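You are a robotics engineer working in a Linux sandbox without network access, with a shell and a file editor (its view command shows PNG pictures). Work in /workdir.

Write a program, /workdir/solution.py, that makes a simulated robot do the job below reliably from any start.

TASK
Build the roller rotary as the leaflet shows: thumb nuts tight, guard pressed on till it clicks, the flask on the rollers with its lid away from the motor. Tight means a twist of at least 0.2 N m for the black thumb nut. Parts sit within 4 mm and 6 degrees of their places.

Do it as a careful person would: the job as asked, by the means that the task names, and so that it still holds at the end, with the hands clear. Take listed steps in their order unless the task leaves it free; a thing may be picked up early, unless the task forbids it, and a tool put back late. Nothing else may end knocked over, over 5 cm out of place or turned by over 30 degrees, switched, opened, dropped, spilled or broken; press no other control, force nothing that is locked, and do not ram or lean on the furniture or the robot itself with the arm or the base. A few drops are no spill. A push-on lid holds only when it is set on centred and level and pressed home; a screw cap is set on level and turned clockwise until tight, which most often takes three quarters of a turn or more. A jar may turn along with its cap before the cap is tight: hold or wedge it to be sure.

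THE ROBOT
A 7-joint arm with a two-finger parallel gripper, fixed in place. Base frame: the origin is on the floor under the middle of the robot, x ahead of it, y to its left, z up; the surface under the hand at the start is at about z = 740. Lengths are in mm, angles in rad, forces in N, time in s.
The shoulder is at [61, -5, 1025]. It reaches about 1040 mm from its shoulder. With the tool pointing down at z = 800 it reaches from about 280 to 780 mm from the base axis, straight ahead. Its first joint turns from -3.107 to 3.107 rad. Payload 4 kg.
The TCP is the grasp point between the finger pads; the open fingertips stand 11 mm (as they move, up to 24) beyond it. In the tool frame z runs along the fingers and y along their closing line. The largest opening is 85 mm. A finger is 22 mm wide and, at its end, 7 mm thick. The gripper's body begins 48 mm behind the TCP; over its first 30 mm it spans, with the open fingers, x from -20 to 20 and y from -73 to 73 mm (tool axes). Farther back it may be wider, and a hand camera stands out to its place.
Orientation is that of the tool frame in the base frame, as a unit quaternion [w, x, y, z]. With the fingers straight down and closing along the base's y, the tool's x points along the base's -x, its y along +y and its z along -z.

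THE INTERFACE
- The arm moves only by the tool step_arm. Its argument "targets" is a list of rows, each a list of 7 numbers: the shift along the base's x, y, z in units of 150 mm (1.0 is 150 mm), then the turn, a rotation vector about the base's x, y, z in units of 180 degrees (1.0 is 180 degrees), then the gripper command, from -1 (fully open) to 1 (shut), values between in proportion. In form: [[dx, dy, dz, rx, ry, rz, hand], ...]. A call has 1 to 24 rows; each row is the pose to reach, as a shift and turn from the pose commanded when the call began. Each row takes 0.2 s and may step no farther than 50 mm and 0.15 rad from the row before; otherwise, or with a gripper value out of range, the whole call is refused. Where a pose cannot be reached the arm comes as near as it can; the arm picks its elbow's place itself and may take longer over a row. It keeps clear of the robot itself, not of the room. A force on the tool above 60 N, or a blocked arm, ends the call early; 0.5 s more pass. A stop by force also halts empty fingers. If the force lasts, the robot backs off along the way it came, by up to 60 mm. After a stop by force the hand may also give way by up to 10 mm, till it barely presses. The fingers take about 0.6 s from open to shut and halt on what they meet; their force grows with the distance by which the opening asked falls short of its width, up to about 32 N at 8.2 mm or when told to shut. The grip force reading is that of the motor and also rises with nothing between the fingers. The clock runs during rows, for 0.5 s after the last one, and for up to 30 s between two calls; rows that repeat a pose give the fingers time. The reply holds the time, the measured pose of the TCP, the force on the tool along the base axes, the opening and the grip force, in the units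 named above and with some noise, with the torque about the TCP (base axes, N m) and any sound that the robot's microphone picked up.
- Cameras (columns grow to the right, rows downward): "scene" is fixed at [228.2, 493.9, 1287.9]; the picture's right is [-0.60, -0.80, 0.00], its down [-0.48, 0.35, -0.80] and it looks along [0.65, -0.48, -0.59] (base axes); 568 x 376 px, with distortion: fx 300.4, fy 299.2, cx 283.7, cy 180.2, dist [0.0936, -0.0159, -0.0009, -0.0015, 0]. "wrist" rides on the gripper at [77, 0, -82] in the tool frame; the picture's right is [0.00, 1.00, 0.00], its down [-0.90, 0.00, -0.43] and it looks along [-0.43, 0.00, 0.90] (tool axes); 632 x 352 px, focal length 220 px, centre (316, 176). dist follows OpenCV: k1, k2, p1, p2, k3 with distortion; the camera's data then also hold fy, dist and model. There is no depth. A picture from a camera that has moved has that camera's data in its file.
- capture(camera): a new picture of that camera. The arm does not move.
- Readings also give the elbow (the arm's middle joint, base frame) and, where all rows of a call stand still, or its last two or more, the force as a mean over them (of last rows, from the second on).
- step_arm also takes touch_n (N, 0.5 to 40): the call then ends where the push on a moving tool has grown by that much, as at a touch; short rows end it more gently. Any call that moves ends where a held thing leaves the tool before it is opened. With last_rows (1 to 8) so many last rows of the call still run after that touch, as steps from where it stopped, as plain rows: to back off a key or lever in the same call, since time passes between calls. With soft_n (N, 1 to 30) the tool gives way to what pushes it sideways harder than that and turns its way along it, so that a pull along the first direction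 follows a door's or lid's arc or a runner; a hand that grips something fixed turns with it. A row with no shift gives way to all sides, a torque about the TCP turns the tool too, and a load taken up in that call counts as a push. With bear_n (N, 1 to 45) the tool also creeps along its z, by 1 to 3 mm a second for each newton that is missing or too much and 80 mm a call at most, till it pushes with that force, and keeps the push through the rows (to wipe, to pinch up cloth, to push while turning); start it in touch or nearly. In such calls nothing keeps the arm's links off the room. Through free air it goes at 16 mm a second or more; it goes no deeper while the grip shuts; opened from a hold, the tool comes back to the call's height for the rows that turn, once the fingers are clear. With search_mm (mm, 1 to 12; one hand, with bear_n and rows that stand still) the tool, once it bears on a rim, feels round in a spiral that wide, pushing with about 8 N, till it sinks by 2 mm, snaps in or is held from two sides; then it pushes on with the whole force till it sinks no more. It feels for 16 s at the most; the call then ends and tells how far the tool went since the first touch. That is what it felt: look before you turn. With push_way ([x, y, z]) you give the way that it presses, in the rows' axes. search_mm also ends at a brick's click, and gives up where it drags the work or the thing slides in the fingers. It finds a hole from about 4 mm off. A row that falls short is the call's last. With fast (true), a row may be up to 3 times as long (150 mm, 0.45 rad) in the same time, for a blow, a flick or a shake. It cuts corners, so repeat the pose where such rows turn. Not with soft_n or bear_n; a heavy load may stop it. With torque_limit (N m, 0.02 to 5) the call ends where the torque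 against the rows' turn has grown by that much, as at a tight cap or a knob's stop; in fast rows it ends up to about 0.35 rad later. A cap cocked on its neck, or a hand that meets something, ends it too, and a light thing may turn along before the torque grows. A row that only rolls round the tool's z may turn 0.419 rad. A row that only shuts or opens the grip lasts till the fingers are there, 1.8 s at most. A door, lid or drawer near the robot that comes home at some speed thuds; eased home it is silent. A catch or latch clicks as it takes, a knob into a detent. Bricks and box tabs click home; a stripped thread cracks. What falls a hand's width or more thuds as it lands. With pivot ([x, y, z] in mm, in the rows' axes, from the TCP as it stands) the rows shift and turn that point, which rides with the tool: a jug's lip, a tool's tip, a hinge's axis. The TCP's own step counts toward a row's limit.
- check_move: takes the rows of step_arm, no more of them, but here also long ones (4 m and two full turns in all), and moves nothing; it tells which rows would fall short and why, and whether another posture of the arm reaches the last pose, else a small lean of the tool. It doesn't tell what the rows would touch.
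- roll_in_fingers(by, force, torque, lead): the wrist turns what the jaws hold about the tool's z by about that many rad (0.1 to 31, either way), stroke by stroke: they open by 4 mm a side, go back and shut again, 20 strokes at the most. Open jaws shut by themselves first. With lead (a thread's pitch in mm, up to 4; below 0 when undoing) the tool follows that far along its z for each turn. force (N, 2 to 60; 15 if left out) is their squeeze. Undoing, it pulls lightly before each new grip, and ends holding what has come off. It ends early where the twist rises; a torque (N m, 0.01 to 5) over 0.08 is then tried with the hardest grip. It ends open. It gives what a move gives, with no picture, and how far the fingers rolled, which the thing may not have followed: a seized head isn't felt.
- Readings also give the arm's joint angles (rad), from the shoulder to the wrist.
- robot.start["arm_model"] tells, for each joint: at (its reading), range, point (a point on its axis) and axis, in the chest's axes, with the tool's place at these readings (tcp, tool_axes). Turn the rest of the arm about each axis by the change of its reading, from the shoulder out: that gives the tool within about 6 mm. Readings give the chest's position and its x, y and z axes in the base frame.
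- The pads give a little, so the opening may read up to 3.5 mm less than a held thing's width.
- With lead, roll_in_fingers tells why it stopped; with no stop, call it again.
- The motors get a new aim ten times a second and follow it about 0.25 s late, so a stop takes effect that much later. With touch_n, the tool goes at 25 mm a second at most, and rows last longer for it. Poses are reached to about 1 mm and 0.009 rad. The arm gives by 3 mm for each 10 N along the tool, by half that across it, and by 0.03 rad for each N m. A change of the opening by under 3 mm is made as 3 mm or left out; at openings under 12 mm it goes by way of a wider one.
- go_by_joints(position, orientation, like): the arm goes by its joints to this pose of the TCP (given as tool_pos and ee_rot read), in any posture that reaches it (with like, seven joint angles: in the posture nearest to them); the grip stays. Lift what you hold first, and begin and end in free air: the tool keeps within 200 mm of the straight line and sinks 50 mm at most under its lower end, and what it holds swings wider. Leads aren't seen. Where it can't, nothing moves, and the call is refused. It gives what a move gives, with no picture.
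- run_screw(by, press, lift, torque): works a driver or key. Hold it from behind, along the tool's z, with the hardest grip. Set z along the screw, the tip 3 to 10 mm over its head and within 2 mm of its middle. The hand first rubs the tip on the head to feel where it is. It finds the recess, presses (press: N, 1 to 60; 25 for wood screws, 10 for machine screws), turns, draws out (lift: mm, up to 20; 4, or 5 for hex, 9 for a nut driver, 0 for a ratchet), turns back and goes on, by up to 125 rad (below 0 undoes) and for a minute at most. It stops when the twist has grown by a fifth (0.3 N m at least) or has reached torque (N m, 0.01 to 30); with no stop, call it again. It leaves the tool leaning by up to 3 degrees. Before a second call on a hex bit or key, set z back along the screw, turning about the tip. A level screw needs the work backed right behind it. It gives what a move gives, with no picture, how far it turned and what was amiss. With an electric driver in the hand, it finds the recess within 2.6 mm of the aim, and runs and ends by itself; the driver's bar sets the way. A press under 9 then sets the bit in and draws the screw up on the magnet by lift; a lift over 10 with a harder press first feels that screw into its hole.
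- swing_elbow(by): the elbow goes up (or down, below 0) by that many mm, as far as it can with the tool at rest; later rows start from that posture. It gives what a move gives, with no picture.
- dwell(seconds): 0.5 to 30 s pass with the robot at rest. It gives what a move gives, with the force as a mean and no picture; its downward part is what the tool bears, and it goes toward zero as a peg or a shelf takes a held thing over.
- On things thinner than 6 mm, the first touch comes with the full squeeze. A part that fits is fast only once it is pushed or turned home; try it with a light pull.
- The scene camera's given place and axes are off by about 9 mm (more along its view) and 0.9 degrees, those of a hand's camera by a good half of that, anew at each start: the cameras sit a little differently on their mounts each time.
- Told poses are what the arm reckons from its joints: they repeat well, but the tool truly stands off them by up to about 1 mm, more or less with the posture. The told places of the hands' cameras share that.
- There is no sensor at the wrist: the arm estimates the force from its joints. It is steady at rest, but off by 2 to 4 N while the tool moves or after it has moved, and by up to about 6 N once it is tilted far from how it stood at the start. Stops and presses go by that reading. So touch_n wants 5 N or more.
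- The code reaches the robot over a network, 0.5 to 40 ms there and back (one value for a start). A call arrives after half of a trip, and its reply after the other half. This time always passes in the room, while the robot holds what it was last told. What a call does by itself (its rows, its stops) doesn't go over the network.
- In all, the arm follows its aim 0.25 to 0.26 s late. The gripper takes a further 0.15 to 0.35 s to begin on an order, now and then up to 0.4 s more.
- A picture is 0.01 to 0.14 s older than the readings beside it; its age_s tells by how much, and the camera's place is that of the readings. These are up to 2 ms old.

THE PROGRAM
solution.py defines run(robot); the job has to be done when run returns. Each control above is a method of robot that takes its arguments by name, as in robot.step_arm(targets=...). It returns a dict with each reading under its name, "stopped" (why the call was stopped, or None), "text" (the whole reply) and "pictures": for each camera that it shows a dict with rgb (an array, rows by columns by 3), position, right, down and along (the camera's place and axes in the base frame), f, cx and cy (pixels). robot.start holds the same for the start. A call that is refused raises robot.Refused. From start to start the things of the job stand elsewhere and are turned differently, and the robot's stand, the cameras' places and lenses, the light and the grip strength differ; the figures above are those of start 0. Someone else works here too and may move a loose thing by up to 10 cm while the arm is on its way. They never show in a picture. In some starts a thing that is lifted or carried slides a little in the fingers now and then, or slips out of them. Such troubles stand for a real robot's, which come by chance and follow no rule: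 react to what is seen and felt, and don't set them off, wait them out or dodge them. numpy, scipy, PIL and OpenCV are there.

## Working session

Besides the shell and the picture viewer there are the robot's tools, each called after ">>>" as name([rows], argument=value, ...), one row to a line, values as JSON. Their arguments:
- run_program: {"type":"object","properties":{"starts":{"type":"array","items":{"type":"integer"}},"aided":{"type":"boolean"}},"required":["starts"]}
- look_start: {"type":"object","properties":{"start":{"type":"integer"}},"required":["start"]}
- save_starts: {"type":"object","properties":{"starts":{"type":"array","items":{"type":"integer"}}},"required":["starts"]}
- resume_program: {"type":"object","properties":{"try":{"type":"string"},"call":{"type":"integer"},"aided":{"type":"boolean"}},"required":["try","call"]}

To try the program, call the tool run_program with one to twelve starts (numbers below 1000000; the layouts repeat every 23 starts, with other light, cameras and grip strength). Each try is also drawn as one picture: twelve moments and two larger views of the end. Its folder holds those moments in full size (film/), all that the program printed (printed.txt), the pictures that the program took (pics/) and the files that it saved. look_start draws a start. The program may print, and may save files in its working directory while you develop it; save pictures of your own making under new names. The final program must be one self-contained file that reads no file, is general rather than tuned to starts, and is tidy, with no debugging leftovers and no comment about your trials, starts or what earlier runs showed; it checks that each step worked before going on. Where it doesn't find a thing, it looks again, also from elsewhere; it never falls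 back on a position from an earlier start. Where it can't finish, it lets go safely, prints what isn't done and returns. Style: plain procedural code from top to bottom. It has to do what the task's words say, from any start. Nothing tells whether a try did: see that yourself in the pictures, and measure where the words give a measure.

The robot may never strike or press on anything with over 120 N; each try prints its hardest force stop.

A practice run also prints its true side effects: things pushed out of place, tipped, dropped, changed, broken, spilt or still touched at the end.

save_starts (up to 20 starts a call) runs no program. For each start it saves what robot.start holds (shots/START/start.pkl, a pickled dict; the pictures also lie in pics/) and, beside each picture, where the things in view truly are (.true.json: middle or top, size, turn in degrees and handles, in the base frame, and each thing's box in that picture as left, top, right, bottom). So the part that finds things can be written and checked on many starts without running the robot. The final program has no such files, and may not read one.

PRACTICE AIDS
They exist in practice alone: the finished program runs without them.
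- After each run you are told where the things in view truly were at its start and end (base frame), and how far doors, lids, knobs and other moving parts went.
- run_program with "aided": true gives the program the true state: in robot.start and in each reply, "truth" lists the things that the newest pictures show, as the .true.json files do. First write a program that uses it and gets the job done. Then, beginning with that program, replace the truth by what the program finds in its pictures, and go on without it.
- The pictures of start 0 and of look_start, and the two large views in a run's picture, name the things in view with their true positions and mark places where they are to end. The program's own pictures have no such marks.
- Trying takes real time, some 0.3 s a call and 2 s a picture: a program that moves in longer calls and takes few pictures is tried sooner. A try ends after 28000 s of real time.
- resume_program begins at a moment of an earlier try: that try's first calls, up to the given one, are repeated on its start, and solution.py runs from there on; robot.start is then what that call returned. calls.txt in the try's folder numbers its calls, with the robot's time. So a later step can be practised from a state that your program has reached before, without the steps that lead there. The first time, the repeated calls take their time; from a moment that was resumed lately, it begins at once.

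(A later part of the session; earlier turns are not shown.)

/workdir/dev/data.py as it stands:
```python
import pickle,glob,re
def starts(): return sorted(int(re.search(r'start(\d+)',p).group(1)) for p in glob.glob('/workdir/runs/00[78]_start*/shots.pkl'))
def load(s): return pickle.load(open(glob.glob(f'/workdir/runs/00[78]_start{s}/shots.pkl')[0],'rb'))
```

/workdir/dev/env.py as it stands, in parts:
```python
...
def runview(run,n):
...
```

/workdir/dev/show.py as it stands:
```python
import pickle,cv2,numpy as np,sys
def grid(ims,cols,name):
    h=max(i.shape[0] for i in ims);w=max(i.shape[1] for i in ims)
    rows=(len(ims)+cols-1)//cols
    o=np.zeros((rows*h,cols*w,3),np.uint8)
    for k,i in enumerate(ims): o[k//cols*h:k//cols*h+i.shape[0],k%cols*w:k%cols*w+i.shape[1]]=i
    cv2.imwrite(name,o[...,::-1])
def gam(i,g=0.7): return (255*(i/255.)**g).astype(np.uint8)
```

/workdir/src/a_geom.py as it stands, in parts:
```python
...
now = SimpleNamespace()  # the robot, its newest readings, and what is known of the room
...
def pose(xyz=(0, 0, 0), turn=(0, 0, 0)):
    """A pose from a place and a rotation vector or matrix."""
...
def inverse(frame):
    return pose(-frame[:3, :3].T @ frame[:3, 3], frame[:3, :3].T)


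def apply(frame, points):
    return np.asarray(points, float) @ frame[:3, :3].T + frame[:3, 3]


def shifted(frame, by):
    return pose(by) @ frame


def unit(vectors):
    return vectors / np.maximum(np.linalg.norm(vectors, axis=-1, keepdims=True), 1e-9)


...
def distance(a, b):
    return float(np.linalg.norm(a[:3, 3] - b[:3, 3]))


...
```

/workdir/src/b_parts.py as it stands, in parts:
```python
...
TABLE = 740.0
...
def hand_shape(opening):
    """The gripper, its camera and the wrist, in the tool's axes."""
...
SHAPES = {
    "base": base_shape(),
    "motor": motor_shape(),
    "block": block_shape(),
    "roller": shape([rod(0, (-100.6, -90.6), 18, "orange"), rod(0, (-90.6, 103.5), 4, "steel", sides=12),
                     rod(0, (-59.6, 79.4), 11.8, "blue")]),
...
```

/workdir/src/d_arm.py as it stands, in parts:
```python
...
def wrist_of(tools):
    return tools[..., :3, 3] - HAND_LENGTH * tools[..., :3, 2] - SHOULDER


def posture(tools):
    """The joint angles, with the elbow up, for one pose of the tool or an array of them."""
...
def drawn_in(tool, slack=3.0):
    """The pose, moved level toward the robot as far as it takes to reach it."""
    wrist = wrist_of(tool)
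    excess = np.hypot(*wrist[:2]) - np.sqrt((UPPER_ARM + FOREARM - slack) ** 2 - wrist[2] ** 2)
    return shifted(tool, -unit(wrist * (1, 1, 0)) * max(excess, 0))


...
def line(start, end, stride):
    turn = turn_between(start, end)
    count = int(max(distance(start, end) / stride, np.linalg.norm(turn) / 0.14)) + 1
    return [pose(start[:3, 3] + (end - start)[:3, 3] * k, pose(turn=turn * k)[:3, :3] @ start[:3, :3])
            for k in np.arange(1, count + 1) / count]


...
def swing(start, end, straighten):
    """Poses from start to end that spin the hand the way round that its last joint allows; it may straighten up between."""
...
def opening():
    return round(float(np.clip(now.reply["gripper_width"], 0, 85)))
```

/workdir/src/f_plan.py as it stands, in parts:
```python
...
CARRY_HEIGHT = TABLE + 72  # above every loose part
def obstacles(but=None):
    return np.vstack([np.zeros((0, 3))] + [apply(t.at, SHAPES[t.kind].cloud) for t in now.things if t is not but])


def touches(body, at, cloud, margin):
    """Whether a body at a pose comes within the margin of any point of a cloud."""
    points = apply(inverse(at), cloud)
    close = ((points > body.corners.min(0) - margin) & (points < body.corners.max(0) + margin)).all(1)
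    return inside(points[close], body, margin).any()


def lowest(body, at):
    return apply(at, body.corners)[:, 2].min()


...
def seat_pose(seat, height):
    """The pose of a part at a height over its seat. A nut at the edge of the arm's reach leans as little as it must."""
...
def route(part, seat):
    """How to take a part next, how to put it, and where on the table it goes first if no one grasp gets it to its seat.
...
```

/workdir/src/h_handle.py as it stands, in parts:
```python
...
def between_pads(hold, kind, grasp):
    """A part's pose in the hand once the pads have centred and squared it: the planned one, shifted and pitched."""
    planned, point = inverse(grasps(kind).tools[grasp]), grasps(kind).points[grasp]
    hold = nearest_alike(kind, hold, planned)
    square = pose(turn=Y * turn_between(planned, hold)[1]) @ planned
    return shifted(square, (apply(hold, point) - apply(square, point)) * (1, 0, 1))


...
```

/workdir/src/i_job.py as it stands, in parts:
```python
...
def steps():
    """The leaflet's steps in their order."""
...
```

>>> run_program(starts=[161,164,167,170,173,176], aided=true)

```text
start 161: the program ran to its end; ended at 1011 s after 603 calls; force stops 0; side effects: none; picture: runs/022_start161/film.png
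truly, at the start (base frame, mm): rotary base middle [619.0, 123.0, 780.0], turned -93.0 degrees; drive motor middle [613.0, -324.0, 761.0], turned -94.0 degrees; bearing block middle [436.0, 124.0, 765.0], turned -175.0 degrees; keeper bar middle [482.0, -165.0, 745.0], turned 124.0 degrees; bearing block middle [366.0, -236.0, 765.0], turned -155.0 degrees; keeper bar middle [735.0, -75.0, 745.0], turned -93.0 degrees; blue roller middle [629.0, 408.0, 765.0], turned -90.0 degrees; blue roller middle [691.0, 408.0, 765.0], turned -90.0 degrees; steel flask middle [875.0, 396.0, 767.0], turned -127.0 degrees; black thumb nut middle [723.0, 163.0, 750.0], turned 65.0 degrees; black thumb nut middle [356.0, -55.0, 750.0], turned 136.0 degrees; black thumb nut middle [432.0, -9.0, 750.0], turned -34.0 degrees; black thumb nut middle [490.0, 193.0, 750.0], turned -140.0 degrees; wheel guard middle [642.0, -171.0, 751.0], turned 76.0 degrees; rotary leaflet middle [866.0, 104.0, 873.0], turned -90.0 degrees; brown gift box lid flap middle [623.0, -470.0, 741.0], turned to 0.0 degrees (shut 90.0, open 0.0)
truly, at the end (base frame, mm): rotary base middle [619.0, 123.0, 780.0], turned -93.0 degrees; drive motor middle [622.0, -4.0, 773.0], turned -88.0 degrees; bearing block middle [622.0, 170.0, 777.0], turned 176.0 degrees; keeper bar middle [482.0, -165.0, 745.0], turned 124.0 degrees; bearing block middle [398.0, 330.0, 765.0], turned 56.0 degrees; keeper bar middle [735.0, -75.0, 745.0], turned -93.0 degrees; blue roller middle [629.0, 408.0, 765.0], turned -90.0 degrees; blue roller middle [691.0, 408.0, 765.0], turned -90.0 degrees; steel flask middle [875.0, 396.0, 767.0], turned -127.0 degrees; black thumb nut middle [723.0, 163.0, 750.0], turned 65.0 degrees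; black thumb nut middle [489.0, 199.0, 750.0], turned -131.0 degrees; wheel guard middle [642.0, -171.0, 751.0], turned 76.0 degrees; roller rest middle [697.0, 406.0, 749.0], turned -90.0 degrees
truly, parts that move: brown gift box lid flap turns from 90 (shut) to 0 (open) degrees: 0 at the start, 0 to 0 on the way, 0 at the end; brown gift box left lid wing turns from 90 (shut) to 0 (open) degrees: 0 at the start, 0 to 0 on the way, 0 at the end; brown gift box lid turns from 90 (shut) to 0 (open) degrees: 0 at the start, 0 to 0 on the way, 0 at the end
Trouble with the motor in its pocket: staged drop.
Trouble with the motor in its pocket: the fingers can't get at the motor.
Trouble with the motor in its pocket: the fingers can't get at the motor.
Trouble with the motor in its pocket: the fingers can't get at the motor.
Trouble with the motor in its pocket: the fingers can't get at the motor.
Trouble with the motor in its pocket: the fingers can't get at the motor.
Trouble with the motor in its pocket: the fingers can't get at the motor.
Trouble with the motor in its pocket: the fingers can't get at the motor.
Trouble with the motor in its pocket: the fingers can't get at the motor.
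Trouble with the motor in its pocket: the fingers can't get at the motor.
FAILED the motor in its pocket was tried 10 times
Trouble with a bearing block on its studs: staged drop.
Trouble with a bearing block on its studs: the block is not where it was.
Trouble with a bearing block on its studs: staged drop.
Trouble with a bearing block on its studs: the block does not go into its seat.
Trouble with a bearing block on its studs: the block does not go into its seat.
Trouble with a bearing block on its studs: the block does not go into its seat.
Trouble with a bearing block on its studs: the block does not go into its seat.
Trouble with a bearing block on its studs: the block does not go into its seat.
Trouble with a bearing block on its studs: the block does not go into its seat.
Trouble with a bearing block on its studs: the block does not go into its seat.
Trouble with a bearing block on its studs: the block does not go into its seat.
Trouble with a bearing block on its studs: the block does not go into its seat.
FAILED a bearing block on its studs was tried 10 times

start 164: the program ran to its end; ended at 2476 s after 1528 calls; force stops 0; side effects: none; picture: runs/022_start164/film.png
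truly, at the start (base frame, mm): rotary base middle [625.0, 46.0, 780.0], turned -92.0 degrees; drive motor middle [419.0, 0.0, 761.0], turned 5.0 degrees; bearing block middle [515.0, 103.0, 765.0], turned -101.0 degrees; keeper bar middle [523.0, -109.0, 745.0], turned -100.0 degrees; bearing block middle [665.0, -336.0, 765.0], turned 72.0 degrees; keeper bar middle [667.0, -213.0, 745.0], turned 152.0 degrees; blue roller middle [526.0, 423.0, 765.0], turned -108.0 degrees; blue roller middle [585.0, 404.0, 765.0], turned -108.0 degrees; steel flask middle [706.0, 350.0, 767.0], turned 70.0 degrees; black thumb nut middle [727.0, 98.0, 750.0], turned -14.0 degrees; black thumb nut middle [512.0, -3.0, 750.0], turned -41.0 degrees; black thumb nut middle [498.0, 228.0, 750.0], turned -117.0 degrees; black thumb nut middle [446.0, -141.0, 750.0], turned -153.0 degrees; wheel guard middle [419.0, -320.0, 751.0], turned 160.0 degrees; roller rest middle [590.0, 401.0, 749.0], turned -108.0 degrees
truly, at the end (base frame, mm): rotary base middle [625.0, 46.0, 780.0], turned -92.0 degrees; drive motor middle [540.0, 93.0, 766.0], turned -100.0 degrees; bearing block middle [628.0, 92.0, 777.0], turned 178.0 degrees; keeper bar middle [627.0, 92.0, 807.0], turned 178.0 degrees; bearing block middle [622.0, -71.0, 777.0], turned -2.0 degrees; keeper bar middle [621.0, -71.0, 807.0], turned 178.0 degrees; blue roller middle [646.0, 19.0, 793.0], turned -92.0 degrees; blue roller middle [604.0, 21.0, 793.0], turned -92.0 degrees; steel flask middle [625.0, 10.0, 826.0], turned -92.0 degrees; black thumb nut middle [670.0, 91.0, 829.0], turned -54.0 degrees; black thumb nut middle [590.0, -45.0, 765.0], turned 87.0 degrees; black thumb nut middle [337.0, 365.0, 750.0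], turned -112.0 degrees; black thumb nut middle [584.0, 94.0, 829.0], turned 100.0 degrees; wheel guard middle [628.0, 120.0, 785.0], turned -92.0 degrees; rotary leaflet middle [881.0, 75.0, 873.0], turned -91.0 degrees; roller rest middle [592.0, 400.0, 749.0], turned -108.0 degrees
truly, parts that move: brown gift box lid flap turns from 90 (shut) to 0 (open) degrees: 0 at the start, 0 to 0 on the way, 0 at the end; brown gift box lid turns from 90 (shut) to 0 (open) degrees: 0 at the start, 0 to 0 on the way, 0 at the end; brown gift box left lid wing turns from 90 (shut) to 0 (open) degrees: 0 at the start, 0 to 0 on the way, 0 at the end
Trouble with the motor in its pocket: staged drop.
Trouble with the motor in its pocket: the fingers can't get at the motor.
Trouble with the motor in its pocket: the fingers can't get at the motor.
Trouble with the motor in its pocket: the fingers can't get at the motor.
Trouble with the motor in its pocket: the fingers can't get at the motor.
Trouble with the motor in its pocket: the fingers can't get at the motor.
Trouble with the motor in its pocket: the fingers can't get at the motor.
Trouble with the motor in its pocket: the fingers can't get at the motor.
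Trouble with the motor in its pocket: the fingers can't get at the motor.
Trouble with the motor in its pocket: the fingers can't get at the motor.
FAILED the motor in its pocket was tried 10 times
Trouble with a bearing block on its studs: staged drop.
Trouble with a bearing block on its studs: staged drop.
Trouble with a bearing block on its studs: the block is not where it was.
Trouble with a roller in its notches: staged drop.
Trouble with a roller in its notches: the roller does not sit in the fingers as it should.
Trouble with a roller in its notches: the roller does not sit in the fingers as it should.
Trouble with a roller in its notches: the roller does not sit in the fingers as it should.
Trouble with a roller in its notches: the roller does not sit in the fingers as it should.
Trouble with a roller in its notches: the roller does not sit in the fingers as it should.
Trouble with a roller in its notches: the roller does not sit in the fingers as it should.
Trouble with a roller in its notches: the roller does not sit in the fingers as it should.
Trouble with a roller in its notches: staged drop.
Trouble with a keeper bar on its studs: staged drop.
Trouble with a keeper bar on its studs: staged drop.
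Trouble with a thumb nut tight: staged drop.
Trouble with a thumb nut tight: staged drop.
Trouble with the guard clicked on: staged drop.
Trouble with the flask on the rollers: staged drop.

start 167: the program ran to its end; ended at 928 s after 486 calls; force stops 0; side effects: none; picture: runs/022_start167/film.png
truly, at the start (base frame, mm): rotary base middle [641.0, -55.0, 780.0], turned 73.0 degrees; drive motor middle [424.0, -200.0, 761.0], turned 77.0 degrees; bearing block middle [456.0, -32.0, 765.0], turned -169.0 degrees; keeper bar middle [647.0, -308.0, 745.0], turned -69.0 degrees; bearing block middle [674.0, -491.0, 765.0], turned -174.0 degrees; keeper bar middle [732.0, -392.0, 745.0], turned 56.0 degrees; blue roller middle [623.0, 151.0, 755.0], turned 176.0 degrees; blue roller middle [478.0, 308.0, 755.0], turned 88.0 degrees; steel flask middle [788.0, 176.0, 767.0], turned 12.0 degrees; black thumb nut middle [365.0, -7.0, 750.0], turned 111.0 degrees; black thumb nut middle [385.0, 61.0, 750.0], turned -148.0 degrees; black thumb nut middle [336.0, -367.0, 750.0], turned -82.0 degrees; black thumb nut middle [527.0, -266.0, 750.0], turned 179.0 degrees; wheel guard middle [542.0, -434.0, 751.0], turned -5.0 degrees; rotary leaflet middle [862.0, -66.0, 873.0], turned -92.0 degrees
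truly, at the end (base frame, mm): rotary base middle [641.0, -55.0, 780.0], turned 73.0 degrees; drive motor middle [613.0, -148.0, 773.0], turned 73.0 degrees; bearing block middle [627.0, -100.0, 777.0], turned 163.0 degrees; keeper bar middle [613.0, -350.0, 750.0], turned -66.0 degrees; bearing block middle [676.0, 56.0, 777.0], turned -17.0 degrees; keeper bar middle [732.0, -392.0, 745.0], turned 56.0 degrees; blue roller middle [669.0, -37.0, 793.0], turned 73.0 degrees; blue roller middle [628.0, -25.0, 793.0], turned 73.0 degrees; steel flask middle [788.0, 175.0, 767.0], turned 12.0 degrees; black thumb nut middle [365.0, -7.0, 750.0], turned 111.0 degrees; black thumb nut middle [332.0, 124.0, 750.0], turned 178.0 degrees; black thumb nut middle [336.0, -367.0, 750.0], turned -82.0 degrees; black thumb nut middle [527.0, -266.0, 750.0], turned 179.0 degrees; wheel guard middle [542.0, -434.0, 751.0], turned -5.0 degrees; brown gift box lid flap middle [623.0, -620.0, 741.0], turned to 0.0 degrees (shut 90.0, open 0.0); box leaflet middle [882.0, -570.0, 873.0], turned -90.0 degrees
truly, parts that move: brown gift box lid flap turns from 90 (shut) to 0 (open) degrees: 0 at the start, 0 to 0 on the way, 0 at the end; brown gift box left lid wing turns from 90 (shut) to 0 (open) degrees: 0 at the start, 0 to 0 on the way, 0 at the end; brown gift box lid turns from 90 (shut) to 0 (open) degrees: 0 at the start, 0 to 0 on the way, 0 at the end
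Trouble with the motor in its pocket: staged drop.
Trouble with a bearing block on its studs: staged drop.
Trouble with a bearing block on its studs: the block did not come up (stopped in row 6: the held thing left the tool; the commanded pose is now the measured one).
Trouble with a bearing block on its studs: the block was not laid down (stopped in row 5: the force on the tool changed by as much as was asked; the commanded pose now lies on the row's line, as far along as the tool got).
Trouble with a bearing block on its studs: staged drop.
Trouble with a roller in its notches: staged drop.
Trouble with a roller in its notches: staged drop.
Trouble with a keeper bar on its studs: staged drop.
Trouble with a keeper bar on its studs: the bar lay where it could not be grasped.
Trouble with a keeper bar on its studs: the bar lay where it could not be grasped.
Trouble with a keeper bar on its studs: the bar lay where it could not be grasped.
Trouble with a keeper bar on its studs: the bar lay where it could not be grasped.
Trouble with a keeper bar on its studs: the bar lay where it could not be grasped.
Trouble with a keeper bar on its studs: the bar lay where it could not be grasped.
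Trouble with a keeper bar on its studs: the bar lay where it could not be grasped.
Trouble with a keeper bar on its studs: the bar lay where it could not be grasped.
Trouble with a keeper bar on its studs: the bar lay where it could not be grasped.
FAILED a keeper bar on its studs was tried 10 times

start 170: the program ran to its end; ended at 2068 s after 1245 calls; force stops 0; side effects: none; picture: runs/022_start170/film.png
truly, at the start (base frame, mm): rotary base middle [564.0, 47.0, 780.0], turned -89.0 degrees; drive motor middle [543.0, -161.0, 761.0], turned -1.0 degrees; bearing block middle [685.0, -137.0, 765.0], turned -127.0 degrees; keeper bar middle [646.0, -233.0, 745.0], turned 6.0 degrees; bearing block middle [381.0, -172.0, 765.0], turned -96.0 degrees; keeper bar middle [673.0, -318.0, 745.0], turned -51.0 degrees; blue roller middle [354.0, 334.0, 755.0], turned -57.0 degrees; blue roller middle [607.0, 378.0, 765.0], turned -99.0 degrees; steel flask middle [688.0, 273.0, 767.0], turned 131.0 degrees; black thumb nut middle [688.0, 149.0, 750.0], turned -68.0 degrees; black thumb nut middle [403.0, -75.0, 750.0], turned -127.0 degrees; black thumb nut middle [736.0, 71.0, 750.0], turned 82.0 degrees; black thumb nut middle [430.0, 110.0, 750.0], turned -85.0 degrees; wheel guard middle [506.0, -308.0, 751.0], turned 81.0 degrees; brown gift box lid flap middle [623.0, -520.0, 741.0], turned to 0.0 degrees (shut 90.0, open 0.0)
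truly, at the end (base frame, mm): rotary base middle [564.0, 47.0, 780.0], turned -89.0 degrees; drive motor middle [563.0, 144.0, 773.0], turned -90.0 degrees; bearing block middle [564.0, 94.0, 777.0], turned -179.0 degrees; keeper bar middle [529.0, -155.0, 750.0], turned 0.0 degrees; bearing block middle [566.0, -70.0, 777.0], turned -179.0 degrees; keeper bar middle [673.0, -318.0, 745.0], turned -51.0 degrees; blue roller middle [586.0, 21.0, 793.0], turned -89.0 degrees; blue roller middle [544.0, 21.0, 793.0], turned -89.0 degrees; steel flask middle [688.0, 273.0, 767.0], turned 131.0 degrees; black thumb nut middle [688.0, 149.0, 750.0], turned -68.0 degrees; black thumb nut middle [403.0, -75.0, 750.0], turned -127.0 degrees; black thumb nut middle [430.0, 110.0, 750.0], turned -85.0 degrees; wheel guard middle [506.0, -308.0, 751.0], turned 81.0 degrees; brown gift box lid flap middle [623.0, -520.0, 741.0], turned to 0.0 degrees (shut 90.0, open 0.0); rotary leaflet middle [873.0, 68.0, 873.0], turned -90.0 degrees
truly, parts that move: brown gift box lid flap turns from 90 (shut) to 0 (open) degrees: 0 at the start, 0 to 0 on the way, 0 at the end; brown gift box left lid wing turns from 90 (shut) to 0 (open) degrees: 0 at the start, 0 to 0 on the way, 0 at the end
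Trouble with the motor in its pocket: the motor is not where it was.
Trouble with the motor in its pocket: staged drop.
Trouble with a bearing block on its studs: staged drop.
Trouble with a bearing block on its studs: the block does not sit in the fingers as it should.
Trouble with a bearing block on its studs: the arm was stopped on its way (stopped in row 4: the held thing left the tool; the commanded pose is now the measured one).
Trouble with a bearing block on its studs: staged drop.
Trouble with a roller in its notches: staged drop.
Trouble with a roller in its notches: the roller does not go into its seat.
Trouble with a roller in its notches: the base is not to be seen.
Trouble with a roller in its notches: the base is not to be seen.
Trouble with a roller in its notches: the base is not to be seen.
Trouble with a roller in its notches: the roller does not sit in the fingers as it should.
Trouble with a roller in its notches: the roller does not go into its seat.
Trouble with a roller in its notches: the base is not to be seen.
Trouble with a roller in its notches: the base has moved.
Trouble with a roller in its notches: staged drop.
Trouble with a roller in its notches: the roller did not come up (stopped in row 6: the held thing left the tool; the commanded pose is now the measured one).
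Trouble with a roller in its notches: the roller does not go into its seat.
Trouble with a roller in its notches: the arm was stopped on its way (stopped in row 10: the held thing left the tool; the commanded pose is now the measured one).
Trouble with a keeper bar on its studs: the bar did not come up (stopped in row 6: the held thing left the tool; the commanded pose is now the measured one).
Trouble with a keeper bar on its studs: the bar lay where it could not be grasped.
Trouble with a keeper bar on its studs: the bar lay where it could not be grasped.
Trouble with a keeper bar on its studs: the bar lay where it could not be grasped.
Trouble with a keeper bar on its studs: the bar lay where it could not be grasped.
Trouble with a keeper bar on its studs: the bar lay where it could not be grasped.
Trouble with a keeper bar on its studs: staged drop.
Trouble with a keeper bar on its studs: the bar lay where it could not be grasped.
Trouble with a keeper bar on its studs: the bar lay where it could not be grasped.
Trouble with a keeper bar on its studs: the bar lay where it could not be grasped.
FAILED a keeper bar on its studs was tried 10 times

start 173: the program ran to its end; ended at 1424 s after 852 calls; force stops 0; side effects: none; picture: runs/022_start173/film.png
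truly, at the start (base frame, mm): rotary base middle [654.0, 74.0, 780.0], turned -88.0 degrees; drive motor middle [551.0, -393.0, 761.0], turned -21.0 degrees; bearing block middle [545.0, -35.0, 765.0], turned 93.0 degrees; keeper bar middle [742.0, -130.0, 745.0], turned -171.0 degrees; bearing block middle [816.0, -192.0, 765.0], turned 13.0 degrees; keeper bar middle [611.0, -151.0, 745.0], turned -156.0 degrees; blue roller middle [479.0, 419.0, 755.0], turned -99.0 degrees; blue roller middle [679.0, 398.0, 765.0], turned -97.0 degrees; steel flask middle [769.0, 124.0, 767.0], turned 102.0 degrees; black thumb nut middle [518.0, 53.0, 750.0], turned 77.0 degrees; black thumb nut middle [783.0, 9.0, 750.0], turned 65.0 degrees; black thumb nut middle [470.0, 126.0, 750.0], turned -29.0 degrees; black thumb nut middle [434.0, -222.0, 750.0], turned -47.0 degrees; wheel guard middle [732.0, -284.0, 751.0], turned 176.0 degrees
truly, at the end (base frame, mm): rotary base middle [654.0, 74.0, 780.0], turned -88.0 degrees; drive motor middle [651.0, 171.0, 773.0], turned -88.0 degrees; bearing block middle [652.0, 121.0, 777.0], turned 2.0 degrees; keeper bar middle [742.0, -133.0, 745.0], turned -168.0 degrees; bearing block middle [657.0, -43.0, 777.0], turned -178.0 degrees; keeper bar middle [612.0, -156.0, 745.0], turned -165.0 degrees; blue roller middle [633.0, 49.0, 793.0], turned -88.0 degrees; blue roller middle [660.0, 192.0, 807.0], turned -76.0 degrees; steel flask middle [769.0, 124.0, 767.0], turned 102.0 degrees; black thumb nut middle [283.0, -43.0, 750.0], turned 62.0 degrees; black thumb nut middle [783.0, 9.0, 750.0], turned 65.0 degrees; black thumb nut middle [470.0, 126.0, 750.0], turned -29.0 degrees; black thumb nut middle [434.0, -222.0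, 750.0], turned -47.0 degrees; wheel guard middle [732.0, -284.0, 751.0], turned 176.0 degrees; brown gift box lid flap middle [673.0, -520.0, 741.0], turned to 0.0 degrees (shut 90.0, open 0.0); brown gift box left lid wing middle [572.0, -609.0, 741.0], turned to 0.0 degrees (shut 90.0, open 0.0)
truly, parts that move: brown gift box left lid wing turns from 90 (shut) to 0 (open) degrees: 0 at the start, 0 to 0 on the way, 0 at the end; brown gift box lid flap turns from 90 (shut) to 0 (open) degrees: 0 at the start, 0 to 0 on the way, 0 at the end
Trouble with the motor in its pocket: no free way was found for the hand.
Trouble with the motor in its pocket: the arm was stopped on its way (stopped in row 7: the held thing left the tool; the commanded pose is now the measured one).
Trouble with the motor in its pocket: the motor did not come up (stopped in row 6: the held thing left the tool; the commanded pose is now the measured one).
Trouble with a bearing block on its studs: staged drop.
Trouble with a bearing block on its studs: the arm was stopped on its way (stopped in row 12: the held thing left the tool; the commanded pose is now the measured one).
Trouble with a bearing block on its studs: staged drop.
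Trouble with a bearing block on its studs: the block lay where it could not be grasped.
Trouble with a roller in its notches: staged drop.
Trouble with a roller in its notches: no loose roller was found.
Trouble with a roller in its notches: no loose roller was found.
Trouble with a roller in its notches: no loose roller was found.
Trouble with a roller in its notches: no loose roller was found.
Trouble with a roller in its notches: no loose roller was found.
Trouble with a roller in its notches: no loose roller was found.
Trouble with a roller in its notches: no loose roller was found.
Trouble with a roller in its notches: no loose roller was found.
Trouble with a roller in its notches: no loose roller was found.
Trouble with a roller in its notches: no loose roller was found.
FAILED a roller in its notches was tried 10 times

start 176: the program ran to its end; ended at 1523 s after 891 calls; force stops 0; side effects: none; picture: runs/022_start176/film.png
truly, at the start (base frame, mm): rotary base middle [708.0, 160.0, 780.0], turned -90.0 degrees; drive motor middle [512.0, 13.0, 761.0], turned 54.0 degrees; bearing block middle [618.0, -92.0, 765.0], turned 73.0 degrees; keeper bar middle [707.0, -167.0, 745.0], turned -131.0 degrees; bearing block middle [659.0, -293.0, 765.0], turned -58.0 degrees; keeper bar middle [779.0, -59.0, 745.0], turned -42.0 degrees; blue roller middle [655.0, 464.0, 765.0], turned -88.0 degrees; blue roller middle [518.0, 506.0, 755.0], turned -96.0 degrees; steel flask middle [747.0, 349.0, 767.0], turned -170.0 degrees; black thumb nut middle [459.0, 200.0, 750.0], turned -122.0 degrees; black thumb nut middle [546.0, -73.0, 750.0], turned -101.0 degrees; black thumb nut middle [803.0, 278.0, 750.0], turned 36.0 degrees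; black thumb nut middle [546.0, 101.0, 750.0], turned -64.0 degrees; wheel guard middle [378.0, -21.0, 751.0], turned 83.0 degrees
truly, at the end (base frame, mm): rotary base middle [708.0, 160.0, 780.0], turned -90.0 degrees; drive motor middle [708.0, 256.0, 773.0], turned -90.0 degrees; bearing block middle [708.0, 42.0, 777.0], turned 0.0 degrees; keeper bar middle [707.0, 43.0, 807.0], turned 180.0 degrees; bearing block middle [709.0, 207.0, 777.0], turned 0.0 degrees; keeper bar middle [707.0, 207.0, 807.0], turned 0.0 degrees; blue roller middle [687.0, 133.0, 793.0], turned -90.0 degrees; blue roller middle [730.0, 135.0, 793.0], turned -90.0 degrees; steel flask middle [709.0, 125.0, 825.0], turned -90.0 degrees; black thumb nut middle [751.0, 207.0, 829.0], turned 93.0 degrees; black thumb nut middle [665.0, 207.0, 829.0], turned 151.0 degrees; black thumb nut middle [803.0, 278.0, 750.0], turned 36.0 degrees; black thumb nut middle [408.0, 47.0, 753.0], turned -58.0 degrees; wheel guard middle [708.0, 234.0, 785.0], turned -90.0 degrees; rotary leaflet middle [966.0, 144.0, 873.0], turned -94.0 degrees; roller rest middle [721.0, 464.0, 749.0], turned -88.0 degrees
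truly, parts that move: brown gift box left lid wing turns from 90 (shut) to 0 (open) degrees: 0 at the start, 0 to 0 on the way, 0 at the end; brown gift box left back ear turns from 90 (shut) to 0 (open) degrees: 0 at the start, 0 to 0 on the way, 0 at the end; brown gift box lid flap turns from 90 (shut) to 0 (open) degrees: 0 at the start, 0 to 0 on the way, 0 at the end
Trouble with the motor in its pocket: staged drop.
Trouble with the motor in its pocket: the motor is not where it was.
Trouble with a bearing block on its studs: staged drop.
Trouble with a bearing block on its studs: staged drop.
Trouble with a roller in its notches: staged drop.
Trouble with a roller in its notches: the roller does not sit in the fingers as it should.
Trouble with a roller in its notches: staged drop.
Trouble with a keeper bar on its studs: staged drop.
Trouble with a keeper bar on its studs: staged drop.
Trouble with a thumb nut tight: staged drop.
Trouble with a thumb nut tight: no free way was found for the hand.
Trouble with the guard clicked on: staged drop.
Trouble with the guard clicked on: the guard is not where it was.
Trouble with the guard clicked on: the guard does not sit in the fingers as it should.
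Trouble with the flask on the rollers: staged drop.
```

```bash
cd /workdir && s(){ grep -v -e ' send ' -e ' travel ' runs/022_start$1/log.txt | grep -v ' stock ' | cut -c1-170; }; echo 173; s 173 | grep -n -m1 -B7 -A12 'no free way'; echo 176;  s 176 | grep -m1 -B14 -A8 'no free way'; echo 161; s 161 | grep -m1 -A8 STAGED;  echo 164; s 164 | grep -m1 -A30 STAGED | grep -v view
```

```text
173
29-[65|96] view 13 call 29
30-[65|97] survey [ 2.71 -3.09  3.42] [('base', [654.0, 74.0, 740.0]), ('leaflet', [936.0, -468.0, 742.0]), ('leaflet', [925.0, 58.0, 742.0]), ('nut', [784.0, 10.0, 740.0]),
31-[65|97] route motor [ 540.5  -389.18  760.83] direct [array([159.77,  -0.05,  -0.05]), array([91.65,  0.  , -0.  ])] 61.50 61.50
32-[70|100] view 14 call 32
33-[70|100] follow motor [-0.15  0.72 -0.24] [-0.01  0.02 -1.05] 0.95
34-[74|103] view 15 call 35
35-[74|103] follow motor [-0.19  0.58  0.82] [-0.06 -0.06 -0.07] 0.79
36:[77|107] TROUBLE no free way was found for the hand
37-[80|111] HEARD thud
38-[82|111] TROUBLE the arm was stopped on its way (stopped in row 7: the held thing left the tool; the commanded pose is now the measured one)
39-[89|115] view 16 call 43
40-[95|119] view 17 call 46
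41-[95|120] admit motor [ 482. -257.  761.] 0.77
42-[95|120] route motor [ 482.36 -256.84  760.59] direct [array([165.4 ,  -0.06,  -0.02]), array([91.65,  0.  , -0.  ])] 61.50 61.50
43-[101|124] view 18 call 49
44-[101|124] follow motor [ 0.61 -0.89  0.35] [-0.03 -0.03  0.07] 0.92
45-[104|127] view 19 call 52
46-[104|127] follow motor [-0.54  1.11  0.38] [-0.04 -0.1  -0.06] 0.85
47-[108|130] TROUBLE the motor did not come up (stopped in row 6: the held thing left the tool; the commanded pose is now the measured one)
48-[126|141] view 20 call 62
176
[1093|946] view 185 call 643
[1097|949] view 186 call 646
[1099|950] view 187 call 648
[1101|951] view 188 call 650
[1107|955] view 189 call 653
[1109|956] view 190 call 655
[1112|958] view 191 call 657
[1114|960] view 192 call 659
[1116|961] view 193 call 661
[1116|966] route nut [458.5  200.06 739.35] direct [array([-154.74,    0.1 ,   -0.07]), array([-164.96,    0.36,   -1.2 ])] 46 46
[1128|972] view 194 call 664
[1128|972] follow nut [ 0.25  0.76 -0.09] [ 0.   -0.01  0.13] 0.78
[1132|974] view 195 call 667
[1132|974] follow nut [ 0.05  0.15 -0.13] [ 0.01 -0.02 -0.04] 0.78
[1136|979] TROUBLE no free way was found for the hand
[1153|992] view 196 call 677
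[1160|996] view 197 call 680
[1165|999] view 198 call 683
[1167|1001] view 199 call 685
[1169|1002] view 200 call 687
[1171|1004] view 201 call 689
[1173|1006] view 202 call 691
[1180|1010] view 203 call 694
161
[86|119] STAGED motor 9.85 [620.73  -1.99 760.83]
[86|119] TROUBLE staged drop
[90|122] view 16 call 44
[97|126] view 17 call 47
[97|130] TROUBLE the fingers can't get at the motor
[105|135] view 18 call 51
[111|140] view 19 call 54
[111|145] TROUBLE the fingers can't get at the motor
[119|149] view 20 call 58
164
[88|110] STAGED motor 5.77 [550.8   98.84 760.82]
[88|110] TROUBLE staged drop
[100|120] admit block [516. 102. 749.] 0.86
[175|195] admit motor [544. 101. 766.] 0.52
[175|198] TROUBLE the fingers can't get at the motor
[200|213] TROUBLE the fingers can't get at the motor
```

```bash
cd /workdir && grep -A7 'view 15 call' runs/022_start173/log.txt | cut -c1-200; grep -A7 'view 195 call' runs/022_start176/log.txt | cut -c1-200
cat > dev/q.py <<'E'
from env import *
for run,n,si in(('022_start173',15,0),('022_start176',195,8)):
    b=runview(run,n); seat=steps()[si]
    p=min([t for t in now.things if t.kind==seat.kind and not t.done],key=lambda t:distance(t.at,now.tool))
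    take,put,st=route(p,seat)
    now.held=p; now.hold=between_pads(inverse(now.tool)@p.at,p.kind,take.grasp)
    now.aim=drawn_in(shifted(now.tool,72*Z)); now.reply={'joint angles':posture(now.aim),'gripper_width':take.width-1}
    goal=drawn_in(shifted(put.tool, Z * (seat.rise + 8)))
    print(run,now.aim[:3,3],goal[:3,3],posture(now.aim),posture(goal))
    for t in now.things:
        if t is not p:
            c=apply(t.at,SHAPES[t.kind].cloud)
            for nm,T in(('start',now.aim),('goal',goal)):
                for body,at in((hand_shape(opening()),pose()),(SHAPES[p.kind],now.hold)):
                    if touches(body,T@at,c,0): print(nm,'touches',t.kind,t.at[:3,3],body is SHAPES[p.kind])
    print('hold vs plan',(goal@now.hold)[:3,:], seat_pose(seat,seat.drop)[:3,:],sep='\n')
E
cd dev && python q.py
```

```text
[74|103] view 15 call 35
[74|103] follow motor [-0.19  0.58  0.82] [-0.06 -0.06 -0.07] 0.79
[76|104] send 3 {} [-0.03  0.15  0.66] [0.92 0.82 5.29] F[1, 1, 1] w42.0 j[-0.6, 1.0, 0.2, 1.2, -0.2, 1.0, 0.4]  
[77|106] send 6 {} [0.37 0.85 0.44] [2.89 0.45 5.29] F[-1, 2, -3] w42.0 j[-0.6, 0.9, 0.2, 1.1, -0.2, 1.2, 0.4]  
[77|107] TROUBLE no free way was found for the hand
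[80|109] send 6 {} [0.07 0.25 0.64] [2.89 0.45 5.29] F[0, -1, -3] w42.0 j[-0.6, 0.9, 0.2, 1.1, -0.2, 1.2, 0.4]  
[80|109] travel 0 0 0
[80|111] HEARD thud
[1132|974] view 195 call 667
[1132|974] follow nut [ 0.05  0.15 -0.13] [ 0.01 -0.02 -0.04] 0.78
[1133|976] send 3 {} [ 0.39  0.44 -0.2 ] [ 3.99 -5.74 -5.49] F[1, 0, -2] w26.0 j[0.4, 0.7, -0.1, 1.9, 0.1, 0.6, -0.2]  
[1136|978] send 6 {} [-0.51 -0.36 -0.9 ] [ 3.55 -3.79 -5.49] F[2, 0, -1] w26.0 j[0.4, 0.6, -0.2, 1.8, 0.1, 0.8, -0.1]  
[1136|979] TROUBLE no free way was found for the hand
[1138|981] send 6 {} [-0.51 -0.46 -0.4 ] [ 3.99 -5.74 -5.49] F[2, 1, -2] w26.0 j[0.4, 0.5, -0.2, 1.8, 0.1, 0.8, -0.1]  
[1138|981] travel 0 0 0
[1140|984] send 5 {} [ 0.1  -0.1   0.22] [-2.04 -6.34 -6.31] F[2, 0, -1] w26.0 j[0.2, 0.7, -0.1, 1.6, 0.1, 0.9, 0.0]  
022_start173 [ 540.3 -388.1  848.8] [651.03 183.68 813.35] [-0.68  0.9  -0.    1.08 -0.    1.16  0.32] [ 0.3   0.95  0.    1.11 -0.    1.08 -1.84]
hold vs plan
[[  0.03   1.    -0.   651.04]
 [ -1.     0.03   0.   183.51]
 [  0.     0.     1.   797.14]]
[[  0.03   1.     0.   651.03]
 [ -1.     0.03   0.   183.68]
 [  0.     0.     1.   773.  ]]
022_start176 [459.  201.2 844.1] [750.64 207.41 869.43] [ 0.47  0.57  0.    1.8  -0.    0.76 -0.03] [ 0.29  1.26  0.    0.22  0.    1.64 -0.03]
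hold vs plan
[[  0.97  -0.26  -0.02 750.75]
 [  0.26   0.97  -0.01 207.46]
 [  0.02   0.     1.   836.59]]
[[  0.     1.    -0.02 751.34]
 [ -1.     0.    -0.01 207.62]
 [ -0.01   0.02   1.   820.  ]]
```

```bash
cd /workdir && cat >> dev/q.py <<'E'
    cloud,start=obstacles(p),now.aim
    bodies = [(hand_shape(opening()), pose())] + ([(SHAPES[now.held.kind], now.hold)] if now.held else [])
    def why(ps,margin,floor):
        out=set()
        for tool in ps:
            for k,(body,at) in enumerate(bodies):
                if lowest(body,tool@at)<floor: out.add(f'low{k}')
                for t in now.things:
                    if t is not p and touches(body,tool@at,apply(t.at,SHAPES[t.kind].cloud),margin): out.add(t.kind+str(k))
        return out
    def aloft(tool, height, pull):
        return drawn_in(shifted(tool, Z * (height - tool[2, 3]) - pull * unit(wrist_of(tool) * (1, 1, 0))))
    for rise,pull,straighten in sorted(itertools.product((0, 25, 50, 90, 140, 200), (0, 50, 120, 200), (0,)), key=sum)[:7]:
        top = max(start[2, 3], goal[2, 3]) + rise
        first, last = aloft(start, top, pull), aloft(goal, top, pull)
        up, across, down = line(start, first, 30), swing(first, last, straighten), line(last, goal, 30)
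        print(rise,pull,posture(np.array(up + across + down))[:, 5].max().round(2),why(up,0,TABLE),why(across,10,CARRY_HEIGHT-8),why(down,0,TABLE))
E
cd dev && python q.py | grep -v '^ \[\|^\[\['
```

```text
022_start173 [ 540.3 -388.1  848.8] [651.03 183.68 813.35] [-0.68  0.9  -0.    1.08 -0.    1.16  0.32] [ 0.3   0.95  0.    1.11 -0.    1.08 -1.84]
hold vs plan
0 0 1.16 set() {'base0', 'base1'} set()
25 0 1.21 set() set() set()
0 50 1.09 set() {'base0', 'base1'} set()
50 0 1.27 set() set() set()
25 50 1.12 set() set() set()
90 0 1.38 set() set() set()
50 50 1.15 set() set() set()
022_start176 [459.  201.2 844.1] [750.64 207.41 869.43] [ 0.47  0.57  0.    1.8  -0.    0.76 -0.03] [ 0.29  1.26  0.    0.22  0.    1.64 -0.03]
hold vs plan
0 0 1.64 set() {'nut1', 'nut0'} set()
25 0 1.69 set() set() set()
0 50 1.64 set() {'nut1', 'nut0'} set()
50 0 1.73 set() set() set()
25 50 1.64 set() set() set()
90 0 1.78 set() set() set()
50 50 1.64 set() set() set()
```

```bash
cd /workdir && s(){ grep -v -e ' send ' -e ' travel ' runs/022_start$1/log.txt | grep -v ' stock ' | cut -c1-150; }; s 164 | grep -m1 -A34 'STAGED roller'; echo 170; s 170 | grep -m1 -A52 'STAGED roller'
```

```text
[719|633] STAGED roller 20.13 [596.86 171.13 760.43]
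[719|633] TROUBLE staged drop
[723|636] view 103 call 390
[730|640] view 104 call 393
[737|645] view 105 call 397
[739|647] view 106 call 399
[740|648] view 107 call 401
[743|650] view 108 call 403
[745|651] view 109 call 405
[751|655] view 110 call 408
[753|657] view 111 call 410
[755|659] view 112 call 412
[757|660] view 113 call 414
[759|662] view 114 call 416
[759|666] admit nut [337. 365. 760.] 0.83
[774|676] view 115 call 421
[777|679] view 116 call 424
[780|681] view 117 call 427
[782|682] view 118 call 429
[785|684] view 119 call 431
[791|687] view 120 call 434
[793|688] view 121 call 436
[795|690] view 122 call 438
[797|691] view 123 call 440
[799|692] view 124 call 442
[799|699] route roller [528.32 423.1  763.62] direct [array([-108.76,    0.32,   -0.11]), array([-92.28,   0.  ,  -0.  ])] 30.60 43.60
[813|705] view 125 call 446
[813|705] follow roller [-0.14  0.16  1.28] [-0.73  0.53  0.1 ] 0.80
[816|707] view 126 call 449
[816|707] follow roller [-0.42 -0.8   0.33] [-0.48  0.1   0.17] 0.88
[823|716] view 127 call 453
[823|716] held 0.87 [-0.48  0.19 -2.16] [-0.01  8.09 -0.08]
[823|716] base [ 0.53 -0.25 -0.46] 0.01 0.80
[825|719] insert roller (0, 0) short 25.72 [ 1.42 -3.7 ] ('TRUE', [3.6, 1.0, 35.0])
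[826|721] view 128 call 457
170
[461|456] STAGED roller -0.40 [566.58 153.21 759.13]
[461|456] TROUBLE staged drop
[465|458] view 65 call 257
[474|462] view 66 call 261
[479|466] view 67 call 264
[481|467] view 68 call 266
[483|468] view 69 call 268
[485|469] view 70 call 270
[487|471] view 71 call 272
[493|474] view 72 call 275
[495|475] view 73 call 277
[497|476] view 74 call 279
[499|478] view 75 call 281
[502|479] view 76 call 283
[515|492] view 77 call 287
[519|494] view 78 call 290
[521|495] view 79 call 292
[523|496] view 80 call 294
[525|498] view 81 call 296
[532|501] view 82 call 299
[534|502] view 83 call 301
[536|503] view 84 call 303
[538|505] view 85 call 305
[540|506] view 86 call 307
[540|512] route roller [352.89 334.2  755.14] direct [array([-57.31,   2.15,   1.38]), array([-89.05,   0.  ,  -0.  ])] 43.60 43.60
[554|519] view 87 call 312
[554|519] follow roller [0.76 0.23 1.16] [-0.11 -0.2   0.27] 0.84
[558|521] view 88 call 315
[558|521] follow roller [ 0.17 -0.34 -0.11] [-0.79 -0.55 -0.03] 0.85
[564|527] view 89 call 319
[564|527] held 0.86 [-0.5   0.03 -1.9 ] [-0.03  8.35 -0.16]
[564|527] base [ 1.17 -0.32  0.04] -0.06 0.82
[566|531] insert roller (0, 0) short 25.44 [ 0.8 -1.8] ('TRUE', [1.5, 0.5, 35.0])
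[567|532] view 90 call 323
[567|532] held 0.90 [-1.4   0.03 -3.06] [-0.   16.01 -0.06]
[567|532] base [ 0.13 -0.23  0.43] -0.05 0.76
[570|536] insert roller (0.8, 0) short 22.68 [-0.4   2.09] ('TRUE', [-1.5, -0.4, 32.0])
[570|538] view 91 call 327
[570|538] held 0.97 [-1.33  0.07 -2.89] [ 0.03 12.92  0.05]
[570|538] base [0.   0.35 0.46] -0.29 0.74
[572|543] insert roller (-1.5, 0) short 21.54 [0.26 1.01] ('TRUE', [0.5, 0.5, 31.0])
[573|545] view 92 call 331
[573|545] held 0.71 [4.65 0.06 2.32] [ 0.    7.86 -0.  ]
[573|546] base [ 0.78 -0.13  0.28] -0.03 0.47
[576|551] insert roller (2.2, 0) short 16.83 [-0.14 -0.51] ('TRUE', [3.5, 0.5, 33.0])
[576|553] view 93 call 335
[576|553] held 0.56 [-0.52 -0.06  2.57] [-0.   -0.04 -0.  ]
[576|553] base [ 0.09 -0.22  0.32] -0.00 0.48
[579|557] insert roller (0, 1.5) short 14.41 [-0.39 -0.18] ('TRUE', [1.5, 0.5, 38.0])
[580|558] view 94 call 339
[580|558] held 0.78 [0.75 0.04 0.55] [0.03 0.89 0.03]
[580|559] base [0.12 0.16 0.63] -0.01 0.38
[582|562] insert roller (0, -1.5) short 13.00 [ 0.63 -0.23] ('TRUE', [1.5, 2.5, 40.0])
```

```bash
cd /workdir && grep -m1 -A12 'STAGED roller' runs/022_start173/log.txt | grep view; cat > dev/q.py <<'E'
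from env import *
ims=[]
for run,ns in(('022_start164',(103,104)),('022_start170',(65,66)),('022_start173',(int(sys.argv[1]),int(sys.argv[1])+1)),('022_start164',(16,17))):
    ims.append(np.hstack([gam(runview(run,n).rgb,.7) for n in ns]))
cv2.imwrite('/workdir/dev/a.png',np.vstack(ims)[...,::-1])
E
n=$(grep -m1 -A12 'STAGED roller' runs/022_start173/log.txt | grep -m1 view | awk '{print $3}'); cd dev && python q.py $n
```

```text
[558|506] view 78 call 304
[564|509] view 79 call 307
```

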